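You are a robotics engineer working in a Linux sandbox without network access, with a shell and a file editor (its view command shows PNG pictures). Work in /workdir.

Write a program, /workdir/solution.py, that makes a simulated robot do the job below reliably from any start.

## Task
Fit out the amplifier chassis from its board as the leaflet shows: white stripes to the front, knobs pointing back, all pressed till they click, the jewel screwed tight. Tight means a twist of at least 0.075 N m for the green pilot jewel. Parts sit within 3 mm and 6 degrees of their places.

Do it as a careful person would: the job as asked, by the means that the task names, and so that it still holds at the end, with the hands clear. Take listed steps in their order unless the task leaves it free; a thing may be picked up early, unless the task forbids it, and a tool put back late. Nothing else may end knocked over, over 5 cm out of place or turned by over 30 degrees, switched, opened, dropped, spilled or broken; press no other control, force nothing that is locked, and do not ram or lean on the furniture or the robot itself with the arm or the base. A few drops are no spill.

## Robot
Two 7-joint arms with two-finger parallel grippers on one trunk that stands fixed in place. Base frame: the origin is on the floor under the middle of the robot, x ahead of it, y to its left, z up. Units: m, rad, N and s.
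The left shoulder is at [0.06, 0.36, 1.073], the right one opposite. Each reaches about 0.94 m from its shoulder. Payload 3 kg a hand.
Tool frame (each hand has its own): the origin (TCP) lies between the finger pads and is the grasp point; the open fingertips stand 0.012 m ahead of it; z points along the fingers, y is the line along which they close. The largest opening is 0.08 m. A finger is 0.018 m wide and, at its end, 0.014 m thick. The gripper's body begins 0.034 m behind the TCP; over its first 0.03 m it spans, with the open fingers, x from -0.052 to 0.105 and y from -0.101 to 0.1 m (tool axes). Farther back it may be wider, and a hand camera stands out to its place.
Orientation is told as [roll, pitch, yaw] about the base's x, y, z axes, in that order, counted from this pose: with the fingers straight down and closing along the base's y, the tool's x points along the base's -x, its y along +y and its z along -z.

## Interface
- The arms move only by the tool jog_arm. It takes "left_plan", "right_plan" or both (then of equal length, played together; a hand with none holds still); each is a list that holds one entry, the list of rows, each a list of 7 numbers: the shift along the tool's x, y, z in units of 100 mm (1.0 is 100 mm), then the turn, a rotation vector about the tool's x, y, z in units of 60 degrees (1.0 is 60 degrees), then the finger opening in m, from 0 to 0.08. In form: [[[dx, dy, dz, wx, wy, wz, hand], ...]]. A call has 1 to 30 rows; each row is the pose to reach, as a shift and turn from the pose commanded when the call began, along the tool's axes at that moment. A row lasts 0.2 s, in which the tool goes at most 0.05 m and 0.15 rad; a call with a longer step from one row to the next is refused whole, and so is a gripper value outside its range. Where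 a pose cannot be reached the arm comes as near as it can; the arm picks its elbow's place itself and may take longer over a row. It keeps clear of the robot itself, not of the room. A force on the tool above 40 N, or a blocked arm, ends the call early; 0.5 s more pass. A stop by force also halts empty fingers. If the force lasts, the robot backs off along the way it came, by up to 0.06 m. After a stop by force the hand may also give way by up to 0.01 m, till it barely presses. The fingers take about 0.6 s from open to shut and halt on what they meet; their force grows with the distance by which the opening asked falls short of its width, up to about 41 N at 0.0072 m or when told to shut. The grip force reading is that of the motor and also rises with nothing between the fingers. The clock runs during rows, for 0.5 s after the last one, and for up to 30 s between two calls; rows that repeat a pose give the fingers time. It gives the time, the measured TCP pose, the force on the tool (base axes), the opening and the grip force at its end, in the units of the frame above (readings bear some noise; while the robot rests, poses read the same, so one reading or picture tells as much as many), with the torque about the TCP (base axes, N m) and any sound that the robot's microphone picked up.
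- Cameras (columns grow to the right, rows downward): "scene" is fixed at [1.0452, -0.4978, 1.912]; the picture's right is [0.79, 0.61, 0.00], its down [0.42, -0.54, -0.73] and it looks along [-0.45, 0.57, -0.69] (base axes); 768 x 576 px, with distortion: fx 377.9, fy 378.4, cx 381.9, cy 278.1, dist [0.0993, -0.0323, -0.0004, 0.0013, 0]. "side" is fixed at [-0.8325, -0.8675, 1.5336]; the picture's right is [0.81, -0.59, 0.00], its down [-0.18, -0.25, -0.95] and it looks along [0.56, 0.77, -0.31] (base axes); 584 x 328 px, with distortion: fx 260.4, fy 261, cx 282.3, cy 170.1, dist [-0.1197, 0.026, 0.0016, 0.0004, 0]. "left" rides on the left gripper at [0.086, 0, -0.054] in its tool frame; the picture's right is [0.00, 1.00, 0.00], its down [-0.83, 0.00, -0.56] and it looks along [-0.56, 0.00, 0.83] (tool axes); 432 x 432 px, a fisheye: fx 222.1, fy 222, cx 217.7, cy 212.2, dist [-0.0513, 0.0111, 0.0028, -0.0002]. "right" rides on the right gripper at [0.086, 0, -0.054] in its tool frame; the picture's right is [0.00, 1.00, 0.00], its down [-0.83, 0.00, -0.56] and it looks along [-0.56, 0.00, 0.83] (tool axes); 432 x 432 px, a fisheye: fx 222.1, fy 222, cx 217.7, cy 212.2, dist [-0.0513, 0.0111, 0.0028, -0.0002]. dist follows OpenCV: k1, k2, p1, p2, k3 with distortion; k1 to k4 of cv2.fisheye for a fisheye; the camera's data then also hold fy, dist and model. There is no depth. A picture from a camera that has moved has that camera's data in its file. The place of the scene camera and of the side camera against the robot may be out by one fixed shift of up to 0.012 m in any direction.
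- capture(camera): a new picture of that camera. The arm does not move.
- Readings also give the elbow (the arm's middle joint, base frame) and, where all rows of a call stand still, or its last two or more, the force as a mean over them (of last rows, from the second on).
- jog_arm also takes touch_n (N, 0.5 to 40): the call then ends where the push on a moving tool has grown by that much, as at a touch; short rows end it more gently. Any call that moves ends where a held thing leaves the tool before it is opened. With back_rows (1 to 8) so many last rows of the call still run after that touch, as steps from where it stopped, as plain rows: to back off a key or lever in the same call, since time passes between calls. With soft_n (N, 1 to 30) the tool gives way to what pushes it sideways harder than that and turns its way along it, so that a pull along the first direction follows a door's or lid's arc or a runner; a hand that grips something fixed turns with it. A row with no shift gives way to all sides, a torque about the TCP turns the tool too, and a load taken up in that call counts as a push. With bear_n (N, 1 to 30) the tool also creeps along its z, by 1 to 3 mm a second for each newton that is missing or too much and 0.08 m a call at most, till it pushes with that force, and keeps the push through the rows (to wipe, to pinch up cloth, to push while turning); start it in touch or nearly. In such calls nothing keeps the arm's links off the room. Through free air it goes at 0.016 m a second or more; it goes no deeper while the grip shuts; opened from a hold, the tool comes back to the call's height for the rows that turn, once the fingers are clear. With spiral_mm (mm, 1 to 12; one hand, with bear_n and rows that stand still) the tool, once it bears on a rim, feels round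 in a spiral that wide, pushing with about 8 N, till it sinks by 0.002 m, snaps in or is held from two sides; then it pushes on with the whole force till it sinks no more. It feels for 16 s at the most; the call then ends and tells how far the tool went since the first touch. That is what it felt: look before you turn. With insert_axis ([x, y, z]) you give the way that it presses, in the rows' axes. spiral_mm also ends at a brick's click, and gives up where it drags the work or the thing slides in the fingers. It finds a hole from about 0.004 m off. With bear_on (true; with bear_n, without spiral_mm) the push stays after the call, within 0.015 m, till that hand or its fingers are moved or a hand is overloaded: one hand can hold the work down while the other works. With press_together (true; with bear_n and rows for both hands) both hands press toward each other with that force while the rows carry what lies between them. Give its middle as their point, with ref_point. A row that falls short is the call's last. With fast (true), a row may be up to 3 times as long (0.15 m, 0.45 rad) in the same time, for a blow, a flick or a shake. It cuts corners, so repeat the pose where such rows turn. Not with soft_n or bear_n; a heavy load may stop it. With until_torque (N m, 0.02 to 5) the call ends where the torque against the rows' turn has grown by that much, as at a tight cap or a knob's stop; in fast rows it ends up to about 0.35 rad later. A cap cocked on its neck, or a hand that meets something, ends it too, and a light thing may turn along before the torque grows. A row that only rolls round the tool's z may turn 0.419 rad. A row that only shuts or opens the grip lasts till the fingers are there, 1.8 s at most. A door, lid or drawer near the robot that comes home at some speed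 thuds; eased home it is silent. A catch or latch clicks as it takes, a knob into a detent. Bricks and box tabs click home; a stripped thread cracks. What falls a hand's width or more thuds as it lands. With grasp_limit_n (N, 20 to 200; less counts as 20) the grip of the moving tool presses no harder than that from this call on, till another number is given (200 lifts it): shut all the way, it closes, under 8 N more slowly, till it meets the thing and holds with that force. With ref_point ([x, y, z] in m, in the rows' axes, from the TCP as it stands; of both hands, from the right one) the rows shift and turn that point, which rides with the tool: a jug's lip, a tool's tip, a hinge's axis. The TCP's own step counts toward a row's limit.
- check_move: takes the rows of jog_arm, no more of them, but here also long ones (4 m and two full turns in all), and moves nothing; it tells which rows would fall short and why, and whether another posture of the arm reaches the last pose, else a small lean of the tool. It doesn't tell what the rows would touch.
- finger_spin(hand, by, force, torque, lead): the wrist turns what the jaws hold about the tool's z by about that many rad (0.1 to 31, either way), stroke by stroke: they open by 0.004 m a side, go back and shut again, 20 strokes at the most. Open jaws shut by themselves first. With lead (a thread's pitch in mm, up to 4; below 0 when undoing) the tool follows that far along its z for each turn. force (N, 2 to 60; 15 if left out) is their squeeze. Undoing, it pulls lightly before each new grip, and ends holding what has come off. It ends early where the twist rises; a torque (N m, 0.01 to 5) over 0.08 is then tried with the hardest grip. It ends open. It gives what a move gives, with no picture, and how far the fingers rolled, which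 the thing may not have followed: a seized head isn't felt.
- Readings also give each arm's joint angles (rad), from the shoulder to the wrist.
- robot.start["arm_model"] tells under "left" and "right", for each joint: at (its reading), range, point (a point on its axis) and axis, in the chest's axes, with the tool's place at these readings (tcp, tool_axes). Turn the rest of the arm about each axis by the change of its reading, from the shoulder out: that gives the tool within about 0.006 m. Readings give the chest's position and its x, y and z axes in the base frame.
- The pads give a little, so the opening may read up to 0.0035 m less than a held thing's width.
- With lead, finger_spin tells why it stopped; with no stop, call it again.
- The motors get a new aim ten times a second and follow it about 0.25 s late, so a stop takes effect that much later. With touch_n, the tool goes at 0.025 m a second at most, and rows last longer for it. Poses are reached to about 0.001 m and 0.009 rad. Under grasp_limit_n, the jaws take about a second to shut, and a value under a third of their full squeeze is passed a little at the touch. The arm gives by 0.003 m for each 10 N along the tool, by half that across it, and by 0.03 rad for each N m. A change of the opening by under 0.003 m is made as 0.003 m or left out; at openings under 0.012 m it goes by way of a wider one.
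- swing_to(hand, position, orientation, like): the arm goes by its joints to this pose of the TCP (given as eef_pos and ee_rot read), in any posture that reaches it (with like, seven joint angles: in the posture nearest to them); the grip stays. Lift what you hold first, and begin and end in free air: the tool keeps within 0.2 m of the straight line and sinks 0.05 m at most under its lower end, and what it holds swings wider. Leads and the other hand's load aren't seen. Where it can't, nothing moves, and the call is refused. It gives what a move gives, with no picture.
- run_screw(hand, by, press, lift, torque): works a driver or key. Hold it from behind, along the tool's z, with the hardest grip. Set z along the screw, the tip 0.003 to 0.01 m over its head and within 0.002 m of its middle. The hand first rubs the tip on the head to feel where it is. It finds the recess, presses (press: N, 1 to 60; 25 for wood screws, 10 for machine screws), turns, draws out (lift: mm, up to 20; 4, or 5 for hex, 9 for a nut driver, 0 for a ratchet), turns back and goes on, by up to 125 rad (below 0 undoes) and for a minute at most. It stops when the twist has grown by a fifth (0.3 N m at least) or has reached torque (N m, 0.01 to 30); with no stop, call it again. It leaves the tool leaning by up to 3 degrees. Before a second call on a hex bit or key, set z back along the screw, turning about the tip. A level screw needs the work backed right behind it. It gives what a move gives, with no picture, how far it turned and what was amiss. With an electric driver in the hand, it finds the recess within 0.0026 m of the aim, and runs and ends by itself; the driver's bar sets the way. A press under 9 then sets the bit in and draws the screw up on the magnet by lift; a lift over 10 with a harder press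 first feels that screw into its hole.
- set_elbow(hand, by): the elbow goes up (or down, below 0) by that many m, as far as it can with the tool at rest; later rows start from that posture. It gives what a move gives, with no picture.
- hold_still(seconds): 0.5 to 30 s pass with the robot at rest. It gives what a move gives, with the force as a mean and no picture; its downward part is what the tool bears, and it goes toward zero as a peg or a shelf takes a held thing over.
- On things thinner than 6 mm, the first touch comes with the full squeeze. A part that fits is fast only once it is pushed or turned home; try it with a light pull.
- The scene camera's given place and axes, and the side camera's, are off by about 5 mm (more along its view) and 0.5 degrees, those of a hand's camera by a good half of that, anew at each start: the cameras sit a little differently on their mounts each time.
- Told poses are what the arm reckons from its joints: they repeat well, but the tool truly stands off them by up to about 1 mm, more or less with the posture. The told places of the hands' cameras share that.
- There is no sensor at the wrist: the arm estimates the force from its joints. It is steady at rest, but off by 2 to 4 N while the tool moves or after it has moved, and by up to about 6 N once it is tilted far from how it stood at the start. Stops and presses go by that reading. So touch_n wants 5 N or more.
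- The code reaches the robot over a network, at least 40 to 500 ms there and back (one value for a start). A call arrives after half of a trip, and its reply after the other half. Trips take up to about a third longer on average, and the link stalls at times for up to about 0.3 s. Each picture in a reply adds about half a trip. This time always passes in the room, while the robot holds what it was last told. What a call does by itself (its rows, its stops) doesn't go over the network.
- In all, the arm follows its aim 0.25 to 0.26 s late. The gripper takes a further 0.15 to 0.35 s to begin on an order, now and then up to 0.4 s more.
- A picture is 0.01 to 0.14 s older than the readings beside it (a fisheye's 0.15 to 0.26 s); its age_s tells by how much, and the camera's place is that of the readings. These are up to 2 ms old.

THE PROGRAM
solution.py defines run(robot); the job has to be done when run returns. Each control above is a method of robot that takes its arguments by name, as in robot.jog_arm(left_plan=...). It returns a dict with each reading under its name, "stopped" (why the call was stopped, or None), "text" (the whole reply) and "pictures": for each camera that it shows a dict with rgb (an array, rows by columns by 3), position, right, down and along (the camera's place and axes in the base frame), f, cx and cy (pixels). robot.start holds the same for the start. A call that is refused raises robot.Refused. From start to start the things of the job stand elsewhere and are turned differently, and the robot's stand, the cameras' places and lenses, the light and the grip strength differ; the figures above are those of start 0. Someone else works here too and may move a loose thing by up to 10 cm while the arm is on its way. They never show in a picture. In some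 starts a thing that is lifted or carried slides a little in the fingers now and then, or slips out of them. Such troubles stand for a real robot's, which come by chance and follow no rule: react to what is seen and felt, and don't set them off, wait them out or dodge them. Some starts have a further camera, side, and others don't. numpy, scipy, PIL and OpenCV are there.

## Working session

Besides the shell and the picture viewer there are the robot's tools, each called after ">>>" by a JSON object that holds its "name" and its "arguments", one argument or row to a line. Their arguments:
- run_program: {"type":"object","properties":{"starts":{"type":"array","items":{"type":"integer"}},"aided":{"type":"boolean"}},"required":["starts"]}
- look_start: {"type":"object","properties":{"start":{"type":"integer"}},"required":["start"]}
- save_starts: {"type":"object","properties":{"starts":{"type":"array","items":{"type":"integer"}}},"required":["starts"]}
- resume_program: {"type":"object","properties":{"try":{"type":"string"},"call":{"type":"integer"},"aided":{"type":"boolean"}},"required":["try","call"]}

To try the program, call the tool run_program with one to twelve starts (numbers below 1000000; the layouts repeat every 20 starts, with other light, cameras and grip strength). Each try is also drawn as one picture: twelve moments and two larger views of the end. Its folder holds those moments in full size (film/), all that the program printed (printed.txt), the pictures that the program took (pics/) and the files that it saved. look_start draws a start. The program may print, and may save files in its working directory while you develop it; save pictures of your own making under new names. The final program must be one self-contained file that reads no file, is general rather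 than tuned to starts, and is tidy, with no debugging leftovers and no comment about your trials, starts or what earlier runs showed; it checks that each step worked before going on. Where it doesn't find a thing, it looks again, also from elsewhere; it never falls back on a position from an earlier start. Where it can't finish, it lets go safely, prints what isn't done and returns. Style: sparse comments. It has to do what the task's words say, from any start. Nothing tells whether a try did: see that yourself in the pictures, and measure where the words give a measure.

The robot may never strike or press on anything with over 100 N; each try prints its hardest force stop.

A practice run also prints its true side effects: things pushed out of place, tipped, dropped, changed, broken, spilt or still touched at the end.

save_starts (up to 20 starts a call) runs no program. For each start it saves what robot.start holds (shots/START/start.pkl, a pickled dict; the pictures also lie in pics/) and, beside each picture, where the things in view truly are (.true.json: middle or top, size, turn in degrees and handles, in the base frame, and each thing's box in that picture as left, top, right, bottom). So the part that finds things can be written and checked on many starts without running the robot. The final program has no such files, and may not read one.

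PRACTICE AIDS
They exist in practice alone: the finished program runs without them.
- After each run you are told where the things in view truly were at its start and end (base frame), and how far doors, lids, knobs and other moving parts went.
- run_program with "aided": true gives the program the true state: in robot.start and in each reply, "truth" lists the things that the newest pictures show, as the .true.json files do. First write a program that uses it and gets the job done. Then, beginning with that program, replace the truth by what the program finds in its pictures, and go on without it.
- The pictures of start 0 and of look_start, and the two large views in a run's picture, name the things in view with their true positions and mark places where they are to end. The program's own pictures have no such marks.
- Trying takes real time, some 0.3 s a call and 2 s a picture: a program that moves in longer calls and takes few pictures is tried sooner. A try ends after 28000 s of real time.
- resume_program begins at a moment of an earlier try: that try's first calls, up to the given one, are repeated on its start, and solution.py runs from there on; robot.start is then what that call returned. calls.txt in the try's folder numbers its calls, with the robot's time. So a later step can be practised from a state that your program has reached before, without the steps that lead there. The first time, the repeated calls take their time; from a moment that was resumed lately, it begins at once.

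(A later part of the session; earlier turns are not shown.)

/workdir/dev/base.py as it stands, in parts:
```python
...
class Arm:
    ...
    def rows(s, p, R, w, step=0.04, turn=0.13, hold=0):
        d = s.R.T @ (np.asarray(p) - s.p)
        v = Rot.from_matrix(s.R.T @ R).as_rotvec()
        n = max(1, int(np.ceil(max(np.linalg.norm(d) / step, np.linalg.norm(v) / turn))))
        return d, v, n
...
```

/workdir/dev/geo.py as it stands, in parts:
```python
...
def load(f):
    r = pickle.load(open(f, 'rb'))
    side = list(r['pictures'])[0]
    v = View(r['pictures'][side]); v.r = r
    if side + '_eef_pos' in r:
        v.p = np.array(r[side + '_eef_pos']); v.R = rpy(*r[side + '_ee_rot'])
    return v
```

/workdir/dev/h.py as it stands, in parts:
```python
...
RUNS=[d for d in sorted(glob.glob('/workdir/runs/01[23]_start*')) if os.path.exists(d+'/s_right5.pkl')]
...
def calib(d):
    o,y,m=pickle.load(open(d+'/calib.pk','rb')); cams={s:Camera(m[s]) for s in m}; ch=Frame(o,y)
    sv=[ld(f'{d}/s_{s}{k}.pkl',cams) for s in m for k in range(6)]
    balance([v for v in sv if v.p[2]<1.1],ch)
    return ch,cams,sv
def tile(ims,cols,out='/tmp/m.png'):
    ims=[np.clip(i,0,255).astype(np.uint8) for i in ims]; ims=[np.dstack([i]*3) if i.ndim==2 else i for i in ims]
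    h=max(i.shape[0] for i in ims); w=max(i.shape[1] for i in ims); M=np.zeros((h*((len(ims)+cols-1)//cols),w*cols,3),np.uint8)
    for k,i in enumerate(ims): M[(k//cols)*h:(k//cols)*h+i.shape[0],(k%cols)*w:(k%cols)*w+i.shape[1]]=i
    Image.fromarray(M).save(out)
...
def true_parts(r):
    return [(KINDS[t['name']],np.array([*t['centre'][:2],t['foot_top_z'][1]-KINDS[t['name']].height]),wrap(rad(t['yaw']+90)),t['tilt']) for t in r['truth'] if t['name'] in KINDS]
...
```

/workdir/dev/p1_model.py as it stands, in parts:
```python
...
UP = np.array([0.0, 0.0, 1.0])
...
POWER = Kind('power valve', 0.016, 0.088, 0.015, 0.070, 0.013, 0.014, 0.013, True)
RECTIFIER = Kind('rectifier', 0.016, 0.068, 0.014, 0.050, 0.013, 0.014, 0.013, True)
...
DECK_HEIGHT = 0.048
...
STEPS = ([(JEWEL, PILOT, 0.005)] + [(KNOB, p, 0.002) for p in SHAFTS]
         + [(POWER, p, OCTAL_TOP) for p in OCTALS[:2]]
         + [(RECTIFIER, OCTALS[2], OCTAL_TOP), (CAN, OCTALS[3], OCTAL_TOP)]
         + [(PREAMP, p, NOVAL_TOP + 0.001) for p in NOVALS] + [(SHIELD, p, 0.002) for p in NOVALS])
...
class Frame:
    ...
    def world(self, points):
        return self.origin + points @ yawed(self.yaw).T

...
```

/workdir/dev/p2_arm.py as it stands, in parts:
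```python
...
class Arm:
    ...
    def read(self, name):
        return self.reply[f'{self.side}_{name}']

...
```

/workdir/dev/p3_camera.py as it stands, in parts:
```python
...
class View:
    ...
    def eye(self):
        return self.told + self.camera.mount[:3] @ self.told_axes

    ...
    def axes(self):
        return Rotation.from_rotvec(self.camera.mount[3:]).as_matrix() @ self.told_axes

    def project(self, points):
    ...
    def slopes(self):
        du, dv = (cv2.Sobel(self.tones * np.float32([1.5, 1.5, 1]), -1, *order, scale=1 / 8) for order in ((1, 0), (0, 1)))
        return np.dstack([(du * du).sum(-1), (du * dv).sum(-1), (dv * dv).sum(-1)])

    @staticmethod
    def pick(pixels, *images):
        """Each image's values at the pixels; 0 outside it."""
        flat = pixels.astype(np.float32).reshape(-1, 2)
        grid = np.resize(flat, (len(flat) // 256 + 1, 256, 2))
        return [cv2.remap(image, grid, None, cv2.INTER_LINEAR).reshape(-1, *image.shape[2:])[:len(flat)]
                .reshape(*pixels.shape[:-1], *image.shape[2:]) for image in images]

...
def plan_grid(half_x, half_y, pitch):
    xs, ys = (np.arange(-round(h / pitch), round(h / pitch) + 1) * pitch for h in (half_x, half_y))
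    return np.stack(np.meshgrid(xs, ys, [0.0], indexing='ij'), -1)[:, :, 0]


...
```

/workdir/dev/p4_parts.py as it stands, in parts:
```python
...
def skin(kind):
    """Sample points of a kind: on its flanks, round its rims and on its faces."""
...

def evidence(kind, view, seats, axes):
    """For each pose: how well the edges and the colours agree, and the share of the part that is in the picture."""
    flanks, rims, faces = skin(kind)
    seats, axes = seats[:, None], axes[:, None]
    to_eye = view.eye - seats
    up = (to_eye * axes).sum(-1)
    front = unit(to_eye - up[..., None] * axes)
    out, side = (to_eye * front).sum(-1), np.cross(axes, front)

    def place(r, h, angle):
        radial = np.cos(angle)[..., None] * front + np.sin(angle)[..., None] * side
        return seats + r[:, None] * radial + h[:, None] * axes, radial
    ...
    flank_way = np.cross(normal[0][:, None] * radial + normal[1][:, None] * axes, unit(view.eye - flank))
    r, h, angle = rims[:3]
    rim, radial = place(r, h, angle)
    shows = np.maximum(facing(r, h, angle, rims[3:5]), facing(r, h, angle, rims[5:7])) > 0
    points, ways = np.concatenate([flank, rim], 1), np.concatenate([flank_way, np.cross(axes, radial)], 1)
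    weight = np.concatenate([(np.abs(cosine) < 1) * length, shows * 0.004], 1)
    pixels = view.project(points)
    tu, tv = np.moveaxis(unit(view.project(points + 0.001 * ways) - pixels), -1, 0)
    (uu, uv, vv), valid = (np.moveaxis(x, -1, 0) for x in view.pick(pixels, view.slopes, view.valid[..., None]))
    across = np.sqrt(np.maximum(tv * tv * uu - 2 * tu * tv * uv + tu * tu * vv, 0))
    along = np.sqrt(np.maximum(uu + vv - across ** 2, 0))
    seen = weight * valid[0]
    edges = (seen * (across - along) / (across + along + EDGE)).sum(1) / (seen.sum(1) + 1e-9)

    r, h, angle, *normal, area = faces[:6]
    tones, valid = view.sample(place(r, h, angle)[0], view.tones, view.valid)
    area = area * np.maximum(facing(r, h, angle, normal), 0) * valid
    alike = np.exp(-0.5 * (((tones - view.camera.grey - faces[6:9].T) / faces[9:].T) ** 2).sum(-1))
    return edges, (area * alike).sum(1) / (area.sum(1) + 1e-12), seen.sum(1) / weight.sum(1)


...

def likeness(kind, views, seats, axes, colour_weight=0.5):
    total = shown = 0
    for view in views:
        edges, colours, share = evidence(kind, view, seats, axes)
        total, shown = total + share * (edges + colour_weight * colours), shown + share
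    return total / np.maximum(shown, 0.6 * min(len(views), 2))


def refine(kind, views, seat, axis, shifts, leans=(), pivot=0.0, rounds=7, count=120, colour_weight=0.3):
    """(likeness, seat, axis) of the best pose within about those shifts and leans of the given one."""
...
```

```bash
cd /workdir; cat dev/aided_job.py dev/mock.py
```

```text
import pickle
NAMES = {JEWEL: 'green pilot jewel', KNOB: 'oxblood pointer knob', POWER: 'tall power valve', RECTIFIER: 'brown-based rectifier valve',
         CAN: 'blue filter can', PREAMP: 'small preamp valve', SHIELD: 'valve shield'}
YAWS, TILTS = rad(np.arange(-90, 91, 10)), rad(np.arange(0, 31, 5))
STD = ('time', 'left_', 'right_', 'chest', 'left joints', 'right joints', 'stops so far')
LOG = open('log.txt', 'w')
def out(*a):
    print(*a, file=LOG, flush=True)
    if '!!!!' in ' '.join(map(str, a)): print(' '.join(map(str, a))[:130])
def log(a, tag):
    r = a.reply; s = a.side
    extra = [l[:110] for l in r['text'].split('\n') if not l.startswith(STD)]
    out(f"  {tag}: t={r['time']} p={r[s+'_eef_pos']} F={r[s+'_wrist_force']} w={r[s+'_width']}", *extra)


class Job:
    def __init__(self, robot):
        self.robot = robot
        self.arms = {s: Arm(robot, s) for s in ('left', 'right')}
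        self.chassis = Frame(np.array([0.765, 0.05, 0.943]), 0)
        self.leaflet = Frame(np.array([0.737, 0.646, 0.88]), rad(-1))
        self.loose, self.fitted, self.cups = [], [], []
        self.n = 0; self.k = int(robot.start['pictures']['left']['cx'] * 10)
        for t in robot.start['truth']:
            for k, n in NAMES.items():
                if t['name'] == n:
                    self.loose.append(self.part_of(k, t))

    def part_of(self, k, t):
        return Part(k, np.array([*t['centre'][:2], t['foot_top_z'][1] - k.height]), wrap(rad(t['yaw'] + 90)))

    def true(self, arm, kind, near, tag):
        r = self.robot.capture(camera=arm.side); self.n += 1
        pickle.dump({**arm.reply, **r, 'tag': tag, 'kind': kind.name}, open(f'v{self.n:03d}.pkl', 'wb'))
        for t in r['truth']:
            if t['name'] == 'amplifier chassis':
                o = np.array(t['centre']) + yawed(rad(t['yaw'] + 90)) @ [0.0015, 0, -0.011]
                if np.linalg.norm(o - self.chassis.origin) > 0.0016: out('  CHASSIS !!!!', t['centre'], t['yaw']); self.chassis = Frame(o, rad(t['yaw'] + 90))
        ts = [t for t in r['truth'] if t['name'] == NAMES[kind]]
        if not ts: out('   unseen !!!!', tag, kind.name); return Part(kind, near)
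        t = min(ts, key=lambda t: np.linalg.norm(np.array(t['centre']) - near - UP * kind.height / 2))
        p = self.part_of(kind, t)
        d = (p.seat - near) * 1000
        out(f"    true {tag} {kind.name} #{self.n}: off {d.round(1)} yaw {t['yaw']} tilt {t['tilt']}", '!!!!' if np.abs(d).max() > 2.9 or t['tilt'] > 3 else '')
        return p

    def obstacles(self, *without):
        c = self.chassis
        found = [block(c, (0, 0), DECK, 0)] + [block(c, *t) for t in TRANSFORMERS]
        found += [post(c.at(p), 0.017, c.origin[2] + OCTAL_TOP) for p in OCTALS]
        found += [post(c.at(p), 0.0125, c.origin[2] + NOVAL_TOP) for p in NOVALS]
        found += [post(c.at(p), 0.004, c.origin[2] + 0.014) for p in SHAFTS]
        found.append(block(self.leaflet, (0, 0), (LEAFLET[0] / 2, LEAFLET[1] / 2), LEAFLET[2] / 2, LEAFLET[2] / LEAFLET[0]))
        return found + [body(p) for p in self.loose + self.fitted if p not in without]

    def room(self, arm, part, seat, turn=0.0):
        """Clearance of the hand round the part at that seat, by tilt and by yaw."""
        kind = part.kind
        tcp = seat + UP * kind.grip
        inside = [p for p in self.fitted if np.linalg.norm((p.seat - seat)[:2]) < 0.005]
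        obstacles = self.obstacles(part, *inside)
        points = hand_points(2 * kind.waist + 0.014)
        table = np.full((len(TILTS), len(YAWS)), -1.0)
        for i, tilt in enumerate(TILTS):
            for j, yaw in enumerate(YAWS):
                axes = tool_axes(yaw + turn, tilt)
                if min(reach_margin(arm.side, tcp + UP * rise, axes) for rise in (0, 0.075)) > 0.008:
                    table[i, j] = min(clearance(tcp + points @ axes.T, obstacles) , 0.03)
        return table

    def plan(self, arm, part, seat, turn, max_tilt=1.0):
        """(clearance, yaw to take, yaw to put, tilt); turn None leaves the part's turn free."""
        take = self.room(arm, part, part.seat)
        put = self.room(arm, part, seat, 0.0 if turn is None else wrap(turn - part.turn))
        ease = lambda t: np.minimum(t, 0.012) - 0.001 * np.abs(YAWS) - 0.004 * TILTS[:, None] - (TILTS[:, None] > max_tilt)
        if turn is None:
            js, ks = ease(take).argmax(1), ease(put).argmax(1)
            i = np.minimum(ease(take).max(1), ease(put).max(1)).argmax()
            return min(take[i, js[i]], put[i, ks[i]]), YAWS[js[i]], YAWS[ks[i]], TILTS[i]
        both = np.minimum(take, put)
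        i, j = np.unravel_index(ease(both).argmax(), both.shape)
        return both[i, j], YAWS[j], YAWS[j] + wrap(turn - part.turn), TILTS[i]

    def travel(self, arm, target, yaw, tilt, held=None):
        p0, yaw0, tilt0 = arm.pose()
        obstacles = self.obstacles(held)
        points = hand_points(max(arm.opening, arm.read('width')))
        ts = np.linspace(0, 1, 21)
        axes = [tool_axes(yaw0 + t * (yaw - yaw0), tilt0 + t * (tilt - tilt0)) for t in ts]
        shapes = [points @ a.T for a in axes]
        if held:
            r = held.kind.radius
            shapes = [np.vstack([c, box_shell((-r, r), (-r, r), (0, 0)) - UP * (held.kind.grip + held.kind.pins)]) for c in shapes]
        best = None
        for bow in (0, 0.04, 0.08, 0.12):
            line = p0 + ts[:, None] * (target - p0) - np.outer(np.sin(np.pi * ts) ** 0.7, [bow, 0, 0])
            z = line[:, 2].min()
            while not clears(np.vstack([c + p for c, p in zip(shapes, line)]), obstacles, 0.006, 0.012) and z < 1.3:
                z += 0.005
                line[:, 2] = np.maximum(line[:, 2], z)
            margin = min(reach_margin(arm.side, p, a) for p, a in zip(line, axes))
            cost = z + 0.4 * bow + 10 * max(0, 0.008 - margin)
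            if best is None or cost < best[0]: best = cost, line, margin, bow
        _, line, margin, bow = best
        if margin < 0.003 or bow: out('  route', round(margin, 4), bow, line[0], line[-1])
        length = np.linalg.norm(np.diff(line, axis=0), axis=1).sum()
        count = int(np.ceil(max(np.linalg.norm(np.diff(line, axis=0), axis=1).max() * 20 / 0.035, np.hypot(yaw - yaw0, tilt - tilt0) / 0.13, 1)))
        stations = [(np.array([np.interp(t, ts, line[:, k]) for k in range(3)]), yaw0 + t * (yaw - yaw0), tilt0 + t * (tilt - tilt0)) for t in np.arange(count + 1) / count]
        if line[0][2] > p0[2] + 0.001: stations.insert(0, stations[0])
        stations += [stations[-1]] + ([(target, yaw, tilt)] * 2 if line[-1][2] > target[2] + 0.001 else [])
        ok = arm.move(*stations, step=0.036)
        if ok: arm.settle()
        if not ok: out('  TRAVEL !!!!', ok, margin, line[0], line[-1]); log(arm, 'travel')

    def park(self, arm):
        s = 1 if arm.side == 'left' else -1
        self.travel(arm, np.array([0.55, 0.3 * s, 1.12]), 0, 0)

    def use(self, arm):
        other = self.arms['left' if arm.side == 'right' else 'right']
        if other.position[0] > 0.56 or abs(other.position[1]) < 0.29: self.park(other)

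    def shift_part(self, arm, part, seat, turn, how, max_tilt=1.0):
        kind = part.kind
        self.use(arm)
        for _ in range(3):
            room, yaw, yaw2, tilt = self.plan(arm, part, seat, turn, max_tilt)
            out(kind.name, arm.side, part.seat, '->', seat, 'room', round(room * 1000, 1), np.degrees([yaw, yaw2, tilt]).round())
            arm.opening = 2 * kind.waist + 0.014
            self.travel(arm, part.seat + UP * (kind.height + 0.035), yaw, tilt)
            now = self.true(arm, kind, part.seat, 'hover')
            moved = np.linalg.norm(now.seat - part.seat) > 0.004
            part.seat, part.turn = now.seat, now.turn
            if not moved: break
        tcp = part.seat + UP * kind.grip
        if not arm.move((tcp, yaw, tilt), step=0.012): log(arm, 'DESCENT')
        arm.jaws(0.0); log(arm, 'grip')
        if kind.cup: self.cups.append((kind, part.seat.copy()))
        arm.shift(UP * (kind.pins + 0.012), step=0.006); log(arm, 'lift')
        lost = lambda: arm.read('width') < kind.waist
        self.true(arm, kind, arm.measured()[0] - UP * kind.grip, 'lifted')
        self.k += 1
        off = np.zeros(3)
        if how == 'press' or how == 'screw':
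            off = 0.0007 * (self.k % 4) * yawed(self.k * 2.1)[:, 0]; out('  OFFSET', (off * 1000).round(1), round(np.linalg.norm(off) * 1000, 1))
        above = seat + off + UP * (kind.grip + kind.travel + 0.006 + (0.045 if kind is SHIELD else 0))
        if not lost(): self.travel(arm, above, yaw2, tilt, part)
        self.true(arm, kind, arm.measured()[0] - UP * kind.grip, 'over')
        arm.sounds = ''
        goal = seat + off + UP * kind.grip
        if kind is SHIELD and not lost(): arm.move((goal + UP * 0.014, yaw2, tilt), step=0.005, rest=0, touch_n=6)
        if not lost(): arm.move((goal - UP * 0.003, yaw2, tilt), step=0.004, rest=0, touch_n=6); log(arm, f'touch {(arm.measured()[0][2]-goal[2])*1000:.1f}')
        if lost():
            arm.note(self.robot.hold_still(seconds=2)); log(arm, 'LOST !!!!')
            self.true(arm, kind, arm.measured()[0] - UP * kind.grip, 'lost')
            r = self.robot.capture(camera='scene'); pickle.dump(r, open(f'lost{self.n}.pkl', 'wb'))
            out('  lies !!!!', [(t['centre'], t.get('yaw'), t.get('tilt')) for t in r['truth'] if t['name'] == NAMES[kind]])
            arm.opening = 0.04
            arm.shift(UP * 0.02); part.seat = np.array([0, 0, 0.])
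            return False
        rel = lambda: ((arm.measured()[0] - goal + off) * 1000).round(1)
        if how == 'press':
            if arm.measured()[0][2] - goal[2] > kind.travel - 0.0025:
                arm.shift(-UP * 0.02, step=0.0015, touch_n=14); log(arm, f'straight {rel()}')
            if 'snap' not in arm.sounds and arm.measured()[0][2] - goal[2] > kind.travel - 0.0025:
                arm.bear(30, spiral_mm=4); log(arm, f'spiral {rel()}')
            if 'snap' not in arm.sounds:
                arm.shift(-UP * 0.03, step=0.0015, touch_n=30); log(arm, f'press {rel()}')
            if 'snap' not in arm.sounds:
                arm.shift(-UP * 0.02, step=0.002, touch_n=38); log(arm, f'HARD {rel()}')
            if 'snap' not in arm.sounds: out('  NOSNAP !!!!', kind.name)
        elif how == 'screw' or (how == 'cup' and arm.measured()[0][2] - goal[2] > 0.003):
            arm.bear(8, spiral_mm=3); log(arm, f'bear {(arm.measured()[0]-goal).round(4)}')
        if how == 'screw':
            for _ in range(5):
                arm.note(self.robot.finger_spin(hand=arm.side, by=12, force=15, torque=0.105, lead=0.75)); arm.resync(); log(arm, 'spin')
                if 'rose' in arm.reply['text']: break
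        arm.jaws(2 * kind.waist + 0.014); log(arm, 'open')
        arm.shift(UP * (kind.height - kind.grip + 0.03)); arm.settle()
        now = self.true(arm, kind, seat, 'done')
        if np.linalg.norm(now.seat - seat) < 0.02: part.seat, part.turn = now.seat, now.turn
        else: part.seat = seat
        return True

    def run(self):
        left, right = self.arms['left'], self.arms['right']
        right.move((np.array([0.55, -0.3, 1.18]), 0, 0))
        for arm, views in ((left, [(0.62, 0.25, 1.18, 0, 0), (0.77, 0.31, 1.06, 0, 0), (0.76, 0.30, 1.06, 50, 0), (0.76, 0.16, 1.06, 60, 0), (0.76, 0.13, 1.06, 0, 0), (0.78, 0.10, 1.06, -60, 10)]),
                           (right, [(0.62, -0.2, 1.18, 0, 0), (0.76, -0.05, 1.05, 60, 10), (0.76, -0.04, 1.05, 0, 5), (0.74, -0.08, 1.05, -60, 0), (0.79, -0.227, 1.03, 0, 0), (0.78, -0.227, 1.03, 45, 0)])):
            self.use(arm)
            for k, (x, y, z, yaw, tilt) in enumerate(views):
                arm.move((np.array([x, y, z]), rad(yaw), rad(tilt)), rest=2, step=0.045)
                r = self.robot.capture(camera=arm.side)
                pickle.dump({**arm.reply, **r}, open(f's_{arm.side}{k}.pkl', 'wb'))
        for kind, xy, h in STEPS:
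            seat = self.chassis.at(xy, h)
            part = min((p for p in self.loose if p.kind is kind), key=lambda p: abs(p.seat[1] - 0.05))
            arm = left if part.seat[1] > 0 else right
            turn = 0.0 if kind.keyed else None
            if kind is JEWEL:
                self.shift_part(right, part, self.chassis.at((-0.065, 0.005)), None, 'set') and self.shift_part(left, part, seat, None, 'screw', 0.0)
            else:
                ok = True
                if kind is POWER and part.seat[1] > 0.33:
                    ok = self.shift_part(left, part, self.cups[0][1], rad(-25), 'cup')
                ok and self.shift_part(arm, part, seat, turn, 'press')
            self.loose.remove(part); self.fitted.append(part)
        self.park(right)


def run(robot):
    Job(robot).run()
"""kinematic stand-in, to catch plain errors before a real run"""
import pickle,numpy as np,sys,importlib.util,os
from scipy.spatial.transform import Rotation as R
D=np.diag([-1.,1,-1])
class Robot:
    class Refused(Exception): pass
    def __init__(s):
        s.start=pickle.load(open('/workdir/shots/0/start.pkl','rb'))
        import json,glob
        t=json.load(open(glob.glob('/workdir/shots/0/**/*scene*.true.json',recursive=True)[0])); s.truth=t if isinstance(t,list) else t['things']
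        s.start['truth']=s.truth; s.r=dict(s.start); s.rows=0
    def jog_arm(s,**k):
        r=dict(s.r); r.update(stopped=None,text='',heard='snap' if k.get('touch_n',0)>20 else None)
        for side in('left','right'):
            if side+'_plan' in k:
                rows=np.array(k[side+'_plan'][0]); assert 1<=len(rows)<=30; s.rows+=len(rows)
                prev=np.zeros(7)
                for row in rows:
                    assert np.linalg.norm(row[:3]-prev[:3])<=0.5,row
                    assert (R.from_rotvec(prev[3:6]*np.pi/3).inv()*R.from_rotvec(row[3:6]*np.pi/3)).magnitude()<=0.15; prev=row
                A=R.from_euler('xyz',r[side+'_ee_rot']).as_matrix()@D
                r[side+'_eef_pos']=list(np.array(r[side+'_eef_pos'])+A@row[:3]/10)
                r[side+'_ee_rot']=list(R.from_matrix(A@R.from_rotvec(row[3:6]*np.pi/3).as_matrix()@D).as_euler('xyz')); r[side+'_width']=max(row[6],0.025)
        s.r=r; return r
    def capture(s,camera): return dict(truth=s.truth,pictures={})
    def finger_spin(s,**k): return {**s.r,'text':'rose'}
    def hold_still(s,**k): return s.r
if __name__=='__main__':
    os.makedirs('/tmp/mock',exist_ok=True); os.chdir('/tmp/mock'); sys.path.insert(0,'/workdir')
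    import solution; r=Robot(); solution.run(r); print(r.rows)
```

View /workdir/start0/pics/000_scene.png

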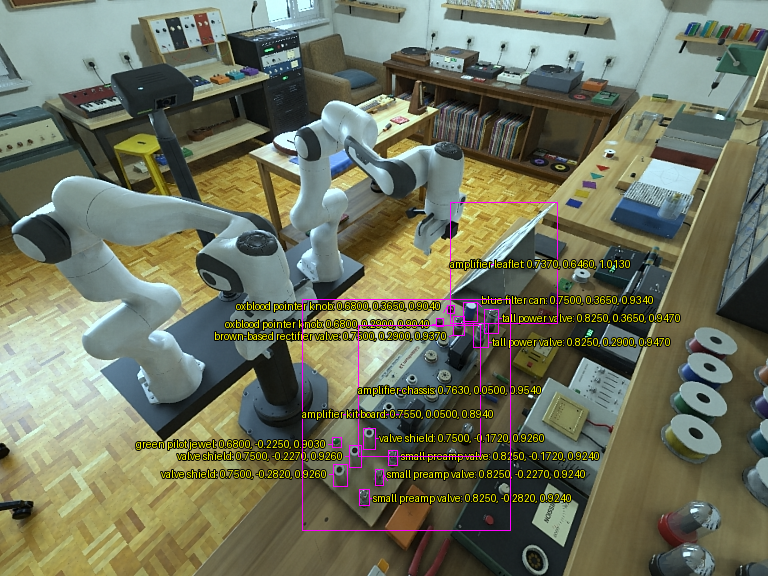

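```bash
cd /workdir/dev; cat > /tmp/a1.py <<'E'
import sys; sys.path.insert(0,'/workdir/dev')
from h import *
ch,cams,sv=calib(RUNS[0])
tile([v.rgb for v in sv],4)
r=pickle.load(open(RUNS[0]+'/s_left0.pkl','rb'))
for t in r['truth']: print({k:v for k,v in t.items() if k!='box'})
E
python /tmp/a1.py
```

```text
{'name': 'blue filter can', 'centre': [0.75, 0.365, 0.934], 'size': [0.034, 0.033, 0.076], 'yaw': -65.0, 'tilt': 0, 'foot_top_z': [0.896, 0.972]}
{'name': 'brown-based rectifier valve', 'centre': [0.75, 0.29, 0.937], 'size': [0.033, 0.031, 0.08], 'yaw': -120.0, 'tilt': 0, 'foot_top_z': [0.896, 0.977]}
{'name': 'tall power valve', 'centre': [0.825, 0.29, 0.947], 'size': [0.033, 0.032, 0.1], 'yaw': -75.0, 'tilt': 0, 'foot_top_z': [0.896, 0.997]}
{'name': 'tall power valve', 'centre': [0.825, 0.365, 0.947], 'size': [0.033, 0.032, 0.1], 'yaw': -110.0, 'tilt': 0, 'foot_top_z': [0.896, 0.997]}
{'name': 'small preamp valve', 'centre': [0.825, -0.172, 0.924], 'size': [0.021, 0.021, 0.052], 'yaw': -90.0, 'tilt': 0, 'foot_top_z': [0.897, 0.95]}
{'name': 'small preamp valve', 'centre': [0.825, -0.227, 0.924], 'size': [0.021, 0.021, 0.052], 'yaw': -90.0, 'tilt': 0, 'foot_top_z': [0.897, 0.95]}
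{'name': 'small preamp valve', 'centre': [0.825, -0.282, 0.924], 'size': [0.021, 0.021, 0.052], 'yaw': -90.0, 'tilt': 0, 'foot_top_z': [0.897, 0.95]}
{'name': 'valve shield', 'centre': [0.75, -0.172, 0.926], 'size': [0.028, 0.028, 0.062], 'yaw': -90.0, 'tilt': 0, 'foot_top_z': [0.895, 0.957]}
{'name': 'valve shield', 'centre': [0.75, -0.227, 0.926], 'size': [0.028, 0.028, 0.062], 'yaw': -90.0, 'tilt': 0, 'foot_top_z': [0.895, 0.957]}
{'name': 'valve shield', 'centre': [0.75, -0.282, 0.926], 'size': [0.028, 0.028, 0.062], 'yaw': -90.0, 'tilt': 0, 'foot_top_z': [0.895, 0.957]}
{'name': 'oxblood pointer knob', 'centre': [0.68, 0.29, 0.904], 'size': [0.022, 0.022, 0.018], 'yaw': -50.0, 'tilt': 0, 'foot_top_z': [0.895, 0.913]}
{'name': 'oxblood pointer knob', 'centre': [0.68, 0.365, 0.904], 'size': [0.022, 0.022, 0.018], 'yaw': -115.0, 'tilt': 0, 'foot_top_z': [0.895, 0.913]}
{'name': 'green pilot jewel', 'centre': [0.68, -0.225, 0.903], 'size': [0.021, 0.021, 0.017], 'yaw': -90.0, 'tilt': 0, 'foot_top_z': [0.895, 0.912]}
{'name': 'amplifier chassis', 'centre': [0.763, 0.05, 0.954], 'size': [0.36, 0.18, 0.118], 'yaw': -90.0, 'tilt': 0, 'foot_top_z': [0.895, 1.013]}
{'name': 'amplifier kit board', 'centre': [0.755, 0.05, 0.894], 'size': [0.72, 0.23, 0.029], 'yaw': -90.0, 'tilt': 0, 'foot_top_z': [0.88, 0.909]}
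{'name': 'rechargeable cell', 'centre': [0.935, 0.23, 0.887], 'size': [0.05, 0.014, 0.013], 'yaw': 180.0, 'tilt': 0, 'foot_top_z': [0.88, 0.893]}
```

View /tmp/m.png

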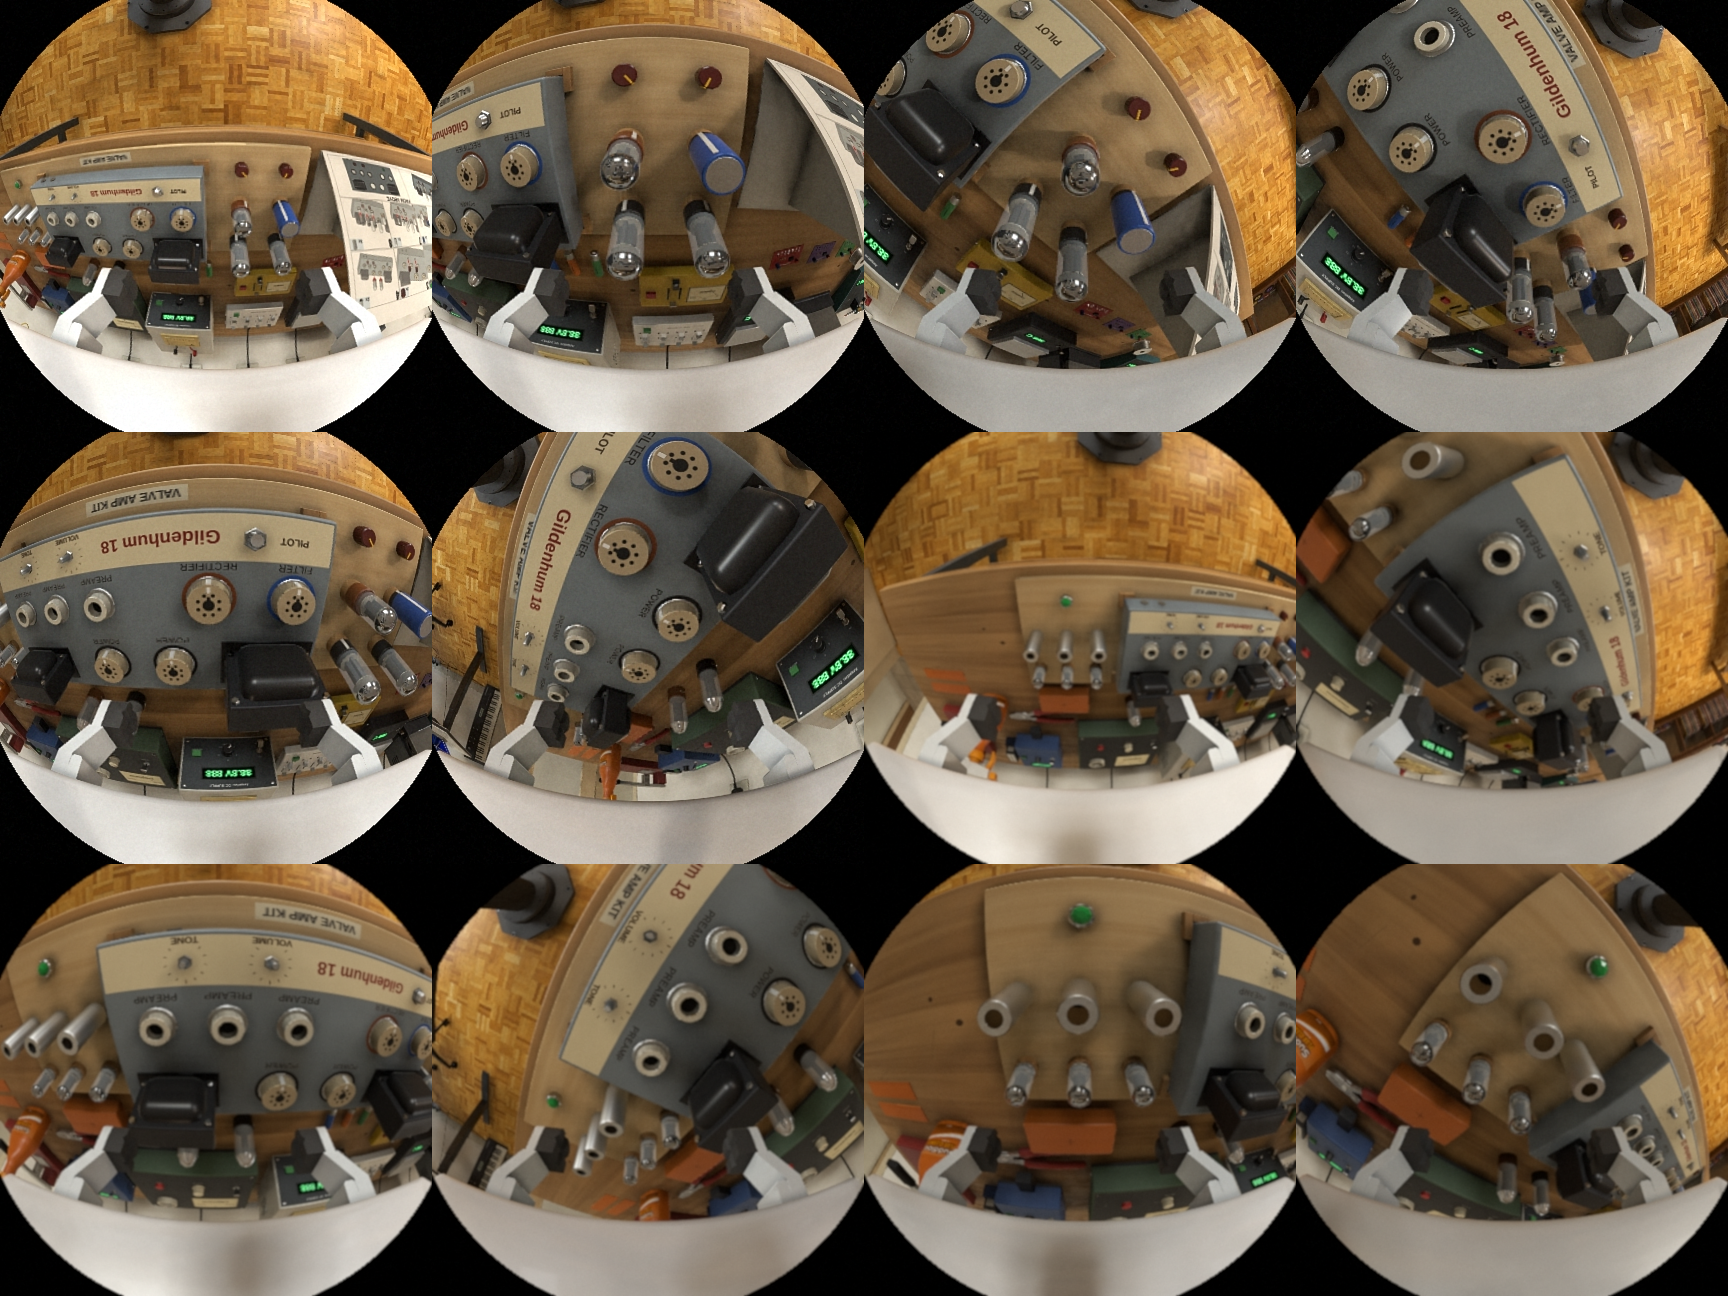

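```bash
cd /workdir/dev; cat > /tmp/a2.py <<'E'
import sys; sys.path.insert(0,'/workdir/dev')
from h import *
ims=[]
for d in (RUNS[0],RUNS[5]):
    ch,cams,sv=calib(d)
    tp=true_parts(sv[0].r)
    for k,seat,turn,_ in tp:
        if k in (POWER,RECTIFIER):
            for v in (sv[0],sv[1],sv[2],sv[4]):
                c=v.project(seat+UP*0.02); z=4
                M=np.array([[-z,0,130+z*c[0]],[0,-z,130+z*c[1]]]); ims.append(cv2.warpAffine(np.clip(v.rgb*1.5,0,255).astype(np.uint8),M,(260,260),flags=cv2.INTER_CUBIC))
tile(ims,8)
E
python /tmp/a2.py
```

```text
(no output)
```

View /tmp/m.png

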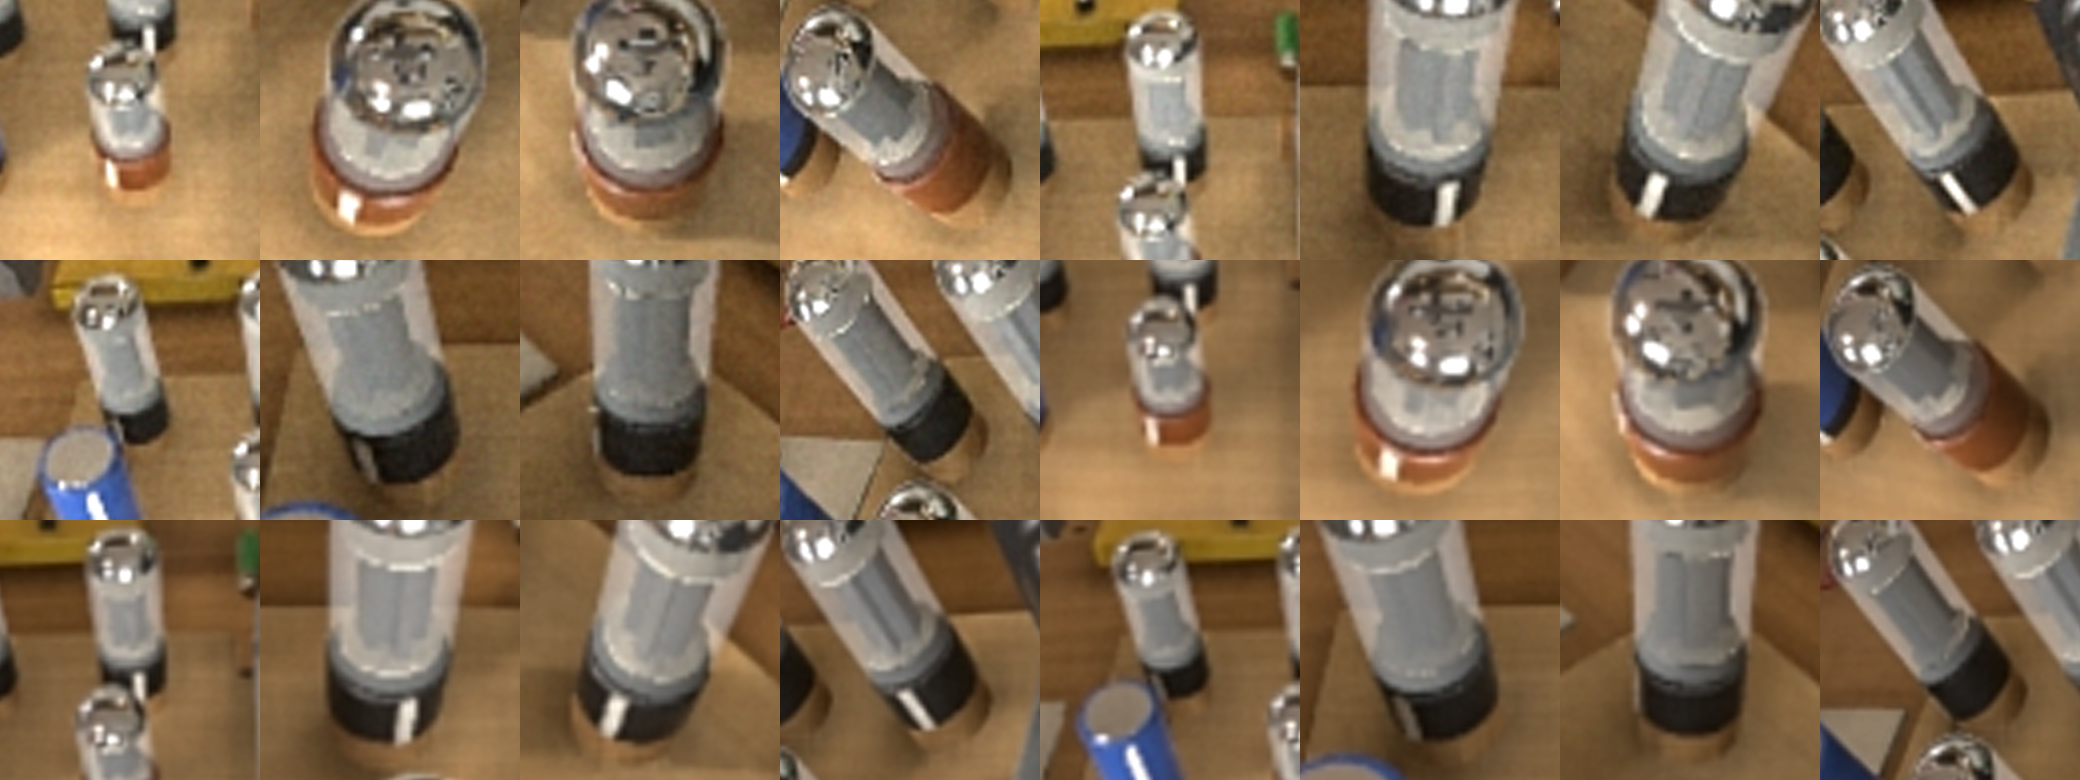

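```bash
cd /workdir/dev; python - <<'E'
s=open('p3_camera.py').read()
s=s.replace('''        return np.dstack([(du * du).sum(-1), (du * dv).sum(-1), (dv * dv).sum(-1)])
''','''        return np.dstack([(du * du).sum(-1), (du * dv).sum(-1), (dv * dv).sum(-1)])

    @cached_property
    def broad_slopes(self):
        return cv2.GaussianBlur(self.slopes, (0, 0), 2.0)
''')
open('p3_camera.py','w').write(s)
s=open('p4_parts.py').read()
s=s.replace('''def evidence(kind, view, seats, axes):
    """For each pose: how well the edges and the colours agree, and the share of the part that is in the picture."""
    flanks, rims, faces = skin(kind)
''','''def evidence(kind, view, seats, axes, rough=False):
    """For each pose: how well the edges and the colours agree, and the share of the part that is in the picture."""
    flanks, rims, faces = (rows[:, ::3 if rough else 1] for rows in skin(kind))
    slopes = view.broad_slopes if rough else view.slopes
''').replace('view.pick(pixels, view.slopes,','view.pick(pixels, slopes,')
s=s.replace('''def likeness(kind, views, seats, axes, colour_weight=0.5):''','''def likeness(kind, views, seats, axes, colour_weight=0.5, rough=False):''').replace('evidence(kind, view, seats, axes)\n        total','evidence(kind, view, seats, axes, rough)\n        total')
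s+='''

def hunt(kind, views, seats, axes, count, apart=0.012):
    """The best few of many poses, by a rough look, as (seat, axis)."""
    scores = np.concatenate([likeness(kind, views, seats[k:k + 1500], axes[k:k + 1500], 1.0, True)
                             for k in range(0, len(seats), 1500)])
    middles, found = seats + axes * kind.height / 2, []
    for _ in range(count):
        k = scores.argmax()
        found.append((seats[k], axes[k]))
        scores[(np.linalg.norm(middles - middles[k], axis=1) < apart) & (axes @ axes[k] > 0.85)] = -1
    return found
'''
open('p4_parts.py','w').write(s)
E
cat > /tmp/a3.py <<'E'
import sys; sys.path.insert(0,'/workdir/dev')
from h import *
from collections import Counter
N=Counter(k for k,_,_ in STEPS)
for d in RUNS[:8]:
    ch,cams,sv=calib(d); tp=true_parts(sv[0].r); tp+= [t for t in true_parts(sv[6].r) if all(np.linalg.norm(t[1]-u[1])>0.01 for u in tp)]
    g=plan_grid(0.115,0.36,0.004).reshape(-1,3)+[-0.01,0,-DECK_HEIGHT]
    t0=time.time(); line=d[-8:]
    for k in N:
        res=[]
        for sign,vs in ((1,[sv[0],sv[1],sv[2]]),(-1,[sv[6],sv[10],sv[11]])):
            gg=g[g[:,1]*sign>0.19]; seats=ch.world(gg)+UP*k.cup
            for s,a in hunt(k,vs,seats,np.tile(UP,(len(seats),1)),5):
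                sc,s,a=refine(k,vs,s,a,np.eye(3)[:2]*0.002,rounds=4,count=60,colour_weight=1.0)
                e=min((np.linalg.norm((s-t[1])[:2]),t[0].name) for t in tp)
                res.append((sc,e))
        res.sort(reverse=True)
        good=[r for r in res if r[1][0]<0.004 and r[1][1]==k.name]; bad=[r for r in res if r not in good]
        line+=f" | {k.name[:4]} {len(good)}/{N[k]} {min(r[0] for r in good) if good else 0:.2f} e{max(r[1][0] for r in good)*1000 if good else 0:.1f} vs {bad[0][0]:.2f}{bad[0][1][1][:2] if bad[0][1][0]<0.02 else ''}"
    print(line,round(time.time()-t0,1))
E
python /tmp/a3.py
```

```text
2_start1 | jewe 1/1 1.14 e1.1 vs 0.66 | knob 3/2 0.84 e3.3 vs 0.71kn | powe 2/2 1.10 e1.4 vs 1.01po | rect 1/1 0.90 e0.9 vs 0.85po | filt 1/1 1.17 e1.4 vs 0.77fi | prea 0/3 0.00 e0.0 vs 0.12 | shie 3/3 0.95 e1.0 vs 0.61 4.4
2_start2 | jewe 1/1 1.14 e0.6 vs 0.69 | knob 2/2 1.07 e0.5 vs 0.75kn | powe 2/2 1.06 e0.9 vs 0.91po | rect 1/1 0.86 e0.2 vs 0.82po | filt 1/1 1.14 e1.4 vs 0.74fi | prea 0/3 0.00 e0.0 vs nan | shie 3/3 0.93 e0.9 vs 0.63 4.3
2_start3 | jewe 1/1 1.16 e1.1 vs 0.66 | knob 2/2 1.08 e0.8 vs 0.71kn | powe 2/2 1.09 e2.0 vs 1.01po | rect 1/1 0.86 e1.1 vs 0.82po | filt 1/1 1.13 e0.9 vs 0.68fi | prea 0/3 0.00 e0.0 vs nan | shie 3/3 0.90 e0.8 vs 0.57 4.3
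2_start4 | jewe 1/1 1.15 e1.1 vs 0.65 | knob 2/2 1.09 e1.5 vs 0.72kn | powe 2/2 1.07 e2.2 vs 0.96po | rect 1/1 0.90 e0.8 vs 0.80po | filt 1/1 1.12 e1.5 vs 0.73fi | prea 0/3 0.00 e0.0 vs nan | shie 3/3 0.76 e0.8 vs 0.64 4.1
_start10 | jewe 1/1 1.12 e0.7 vs 0.70 | knob 2/2 1.05 e1.7 vs 0.73kn | powe 2/2 1.07 e1.4 vs 1.01po | rect 1/1 0.89 e1.9 vs 0.83po | filt 1/1 1.15 e1.1 vs 0.79fi | prea 0/3 0.00 e0.0 vs 0.96 | shie 3/3 0.93 e0.7 vs 0.64 4.2
_start11 | jewe 1/1 1.14 e1.1 vs 0.66 | knob 2/2 1.12 e1.2 vs 0.73kn | powe 2/2 1.13 e1.7 vs 1.04po | rect 1/1 0.93 e1.1 vs 0.87po | filt 1/1 1.17 e1.4 vs 0.76fi | prea 0/3 0.00 e0.0 vs 0.98 | shie 3/3 0.97 e0.7 vs 0.72sh 4.3
_start12 | jewe 1/1 1.09 e0.9 vs 0.71 | knob 4/2 0.79 e3.1 vs 0.59kn | powe 2/2 1.10 e2.0 vs 1.02po | rect 1/1 0.90 e1.9 vs 0.88po | filt 1/1 1.16 e1.2 vs 0.77fi | prea 0/3 0.00 e0.0 vs 1.02 | shie 3/3 0.92 e0.3 vs 0.60 4.0
_start13 | jewe 1/1 1.15 e0.8 vs 0.68 | knob 3/2 0.81 e3.3 vs 0.74kn | powe 2/2 1.09 e1.5 vs 1.00po | rect 1/1 0.90 e1.8 vs 0.83po | filt 1/1 1.15 e0.5 vs 0.72fi | prea 0/3 0.00 e0.0 vs nan | shie 3/3 0.90 e0.7 vs 0.65 4.3sol:530: RuntimeWarning: invalid value encountered in divide
```

```bash
cd /workdir/dev; python - <<'E'
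s=open('p4_parts.py').read()
s=s.replace("seen.sum(1) / weight.sum(1)","seen.sum(1) / (weight.sum(1) + 1e-9)")
s=s.replace('''    return edges, (area * alike).sum(1) / (area.sum(1) + 1e-12),''','''    patches = faces[6][:, None] == np.unique(faces[6])
    sizes = np.sqrt(area @ patches) + 1e-9
    return edges, ((area * alike) @ patches / sizes).sum(1) / sizes.sum(1),''')
open('p4_parts.py','w').write(s)
E
cat > /tmp/a3.py <<'E'
import sys; sys.path.insert(0,'/workdir/dev')
from h import *
from collections import Counter
N=Counter(k for k,_,_ in STEPS)
for d in RUNS:
    ch,cams,sv=calib(d); tp=true_parts(sv[0].r); tp+= [t for t in true_parts(sv[6].r) if all(np.linalg.norm(t[1]-u[1])>0.01 for u in tp)]
    g=plan_grid(0.115,0.36,0.004).reshape(-1,3)+[-0.01,0,-DECK_HEIGHT]
    t0=time.time(); line=d[-8:]; res=[]
    for k in N:
        for sign,vs in ((1,[sv[0],sv[1],sv[2]]),(-1,[sv[6],sv[10],sv[11]])):
            gg=g[g[:,1]*sign>0.19]; seats=ch.world(gg)+UP*k.cup
            for s,a in hunt(k,vs,seats,np.tile(UP,(len(seats),1)),N[k]+2,0.022):
                sc,s,a=refine(k,vs,s,a,np.eye(3)[:2]*0.002,rounds=4,count=60,colour_weight=1.0)
                res.append((sc,k,s))
    res.sort(key=lambda r:-r[0]); took=[]
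    for sc,k,s in res:
        if all(np.linalg.norm((s-q)[:2])>k.radius+kk.radius for _,kk,q in took): took.append((sc,k,s))
    for k in N:
        mine=[(sc,min(np.linalg.norm((s-t[1])[:2]) for t in tp if t[0] is k)) for sc,kk,s in took if kk is k]
        other=max([sc for sc,kk,s in res if kk is k and min(np.linalg.norm((s-t[1])[:2]) for t in tp if t[0] is k)>0.03]+[0])
        line+=f" | {k.name[:3]} {mine[N[k]-1][0]:.2f} e{max(m[1] for m in mine[:N[k]])*1000:.1f} vs {mine[N[k]][0] if len(mine)>N[k] else 0:.2f}/{other:.2f}"
    print(line,round(time.time()-t0,1))
E
python /tmp/a3.py
```

```text
Traceback (most recent call last):
  File "/tmp/a3.py", line 21, in <module>
    line+=f" | {k.name[:3]} {mine[N[k]-1][0]:.2f} e{max(m[1] for m in mine[:N[k]])*1000:.1f} vs {mine[N[k]][0] if len(mine)>N[k] else 0:.2f}/{other:.2f}"
                             ~~~~^^^^^^^^
IndexError: list index out of range
```

```bash
cd /workdir/dev; sed -i 's/^    for k in N:\n        mine/XX/' /tmp/a3.py; python - <<'E'
s=open('/tmp/a3.py').read()
s=s.replace('''        line+=f" | {k.name[:3]} {mine[N[k]-1]''','''        if len(mine)<N[k]: print(k.name,[(round(sc,2),kk.name,s) for sc,kk,s in took[:16]],[(round(sc,2),s) for sc,kk,s in res if kk is k]); raise SystemExit
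        line+=f" | {k.name[:3]} {mine[N[k]-1]''')
open('/tmp/a3.py','w').write(s)
E
python /tmp/a3.py
```

```text
rectifier [(np.float64(1.19), 'power valve', array([0.83, 0.37, 0.91])), (np.float64(1.18), 'preamp valve', array([ 0.82, -0.17,  0.9 ])), (np.float64(1.18), 'knob', array([0.68, 0.29, 0.89])), (np.float64(1.15), 'filter can', array([0.75, 0.37, 0.91])), (np.float64(1.15), 'preamp valve', array([ 0.82, -0.23,  0.9 ])), (np.float64(1.14), 'preamp valve', array([ 0.82, -0.28,  0.9 ])), (np.float64(1.14), 'jewel', array([ 0.68, -0.22,  0.89])), (np.float64(1.09), 'power valve', array([0.83, 0.29, 0.91])), (np.float64(1.08), 'knob', array([0.68, 0.37, 0.89])), (np.float64(1.06), 'shield', array([ 0.75, -0.17,  0.89])), (np.float64(1.01), 'shield', array([ 0.75, -0.28,  0.89])), (np.float64(0.98), 'shield', array([ 0.75, -0.23,  0.89])), (np.float64(0.97), 'preamp valve', array([0.86, 0.39, 0.9 ])), (np.float64(0.9), 'preamp valve', array([0.76, 0.29, 0.9 ])), (np.float64(0.87), 'preamp valve', array([0.87, 0.29, 0.9 ])), (np.float64(0.64), 'jewel', array([ 0.76, -0.2 ,  0.89]))] [(np.float64(0.89), array([0.75, 0.29, 0.91])), (np.float64(0.84), array([0.83, 0.37, 0.91])), (np.float64(0.81), array([0.83, 0.29, 0.91])), (np.float64(0.42), array([ 0.81, -0.28,  0.91])), (np.float64(0.42), array([ 0.81, -0.17,  0.91])), (np.float64(0.35), array([ 0.75, -0.28,  0.91]))]
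```

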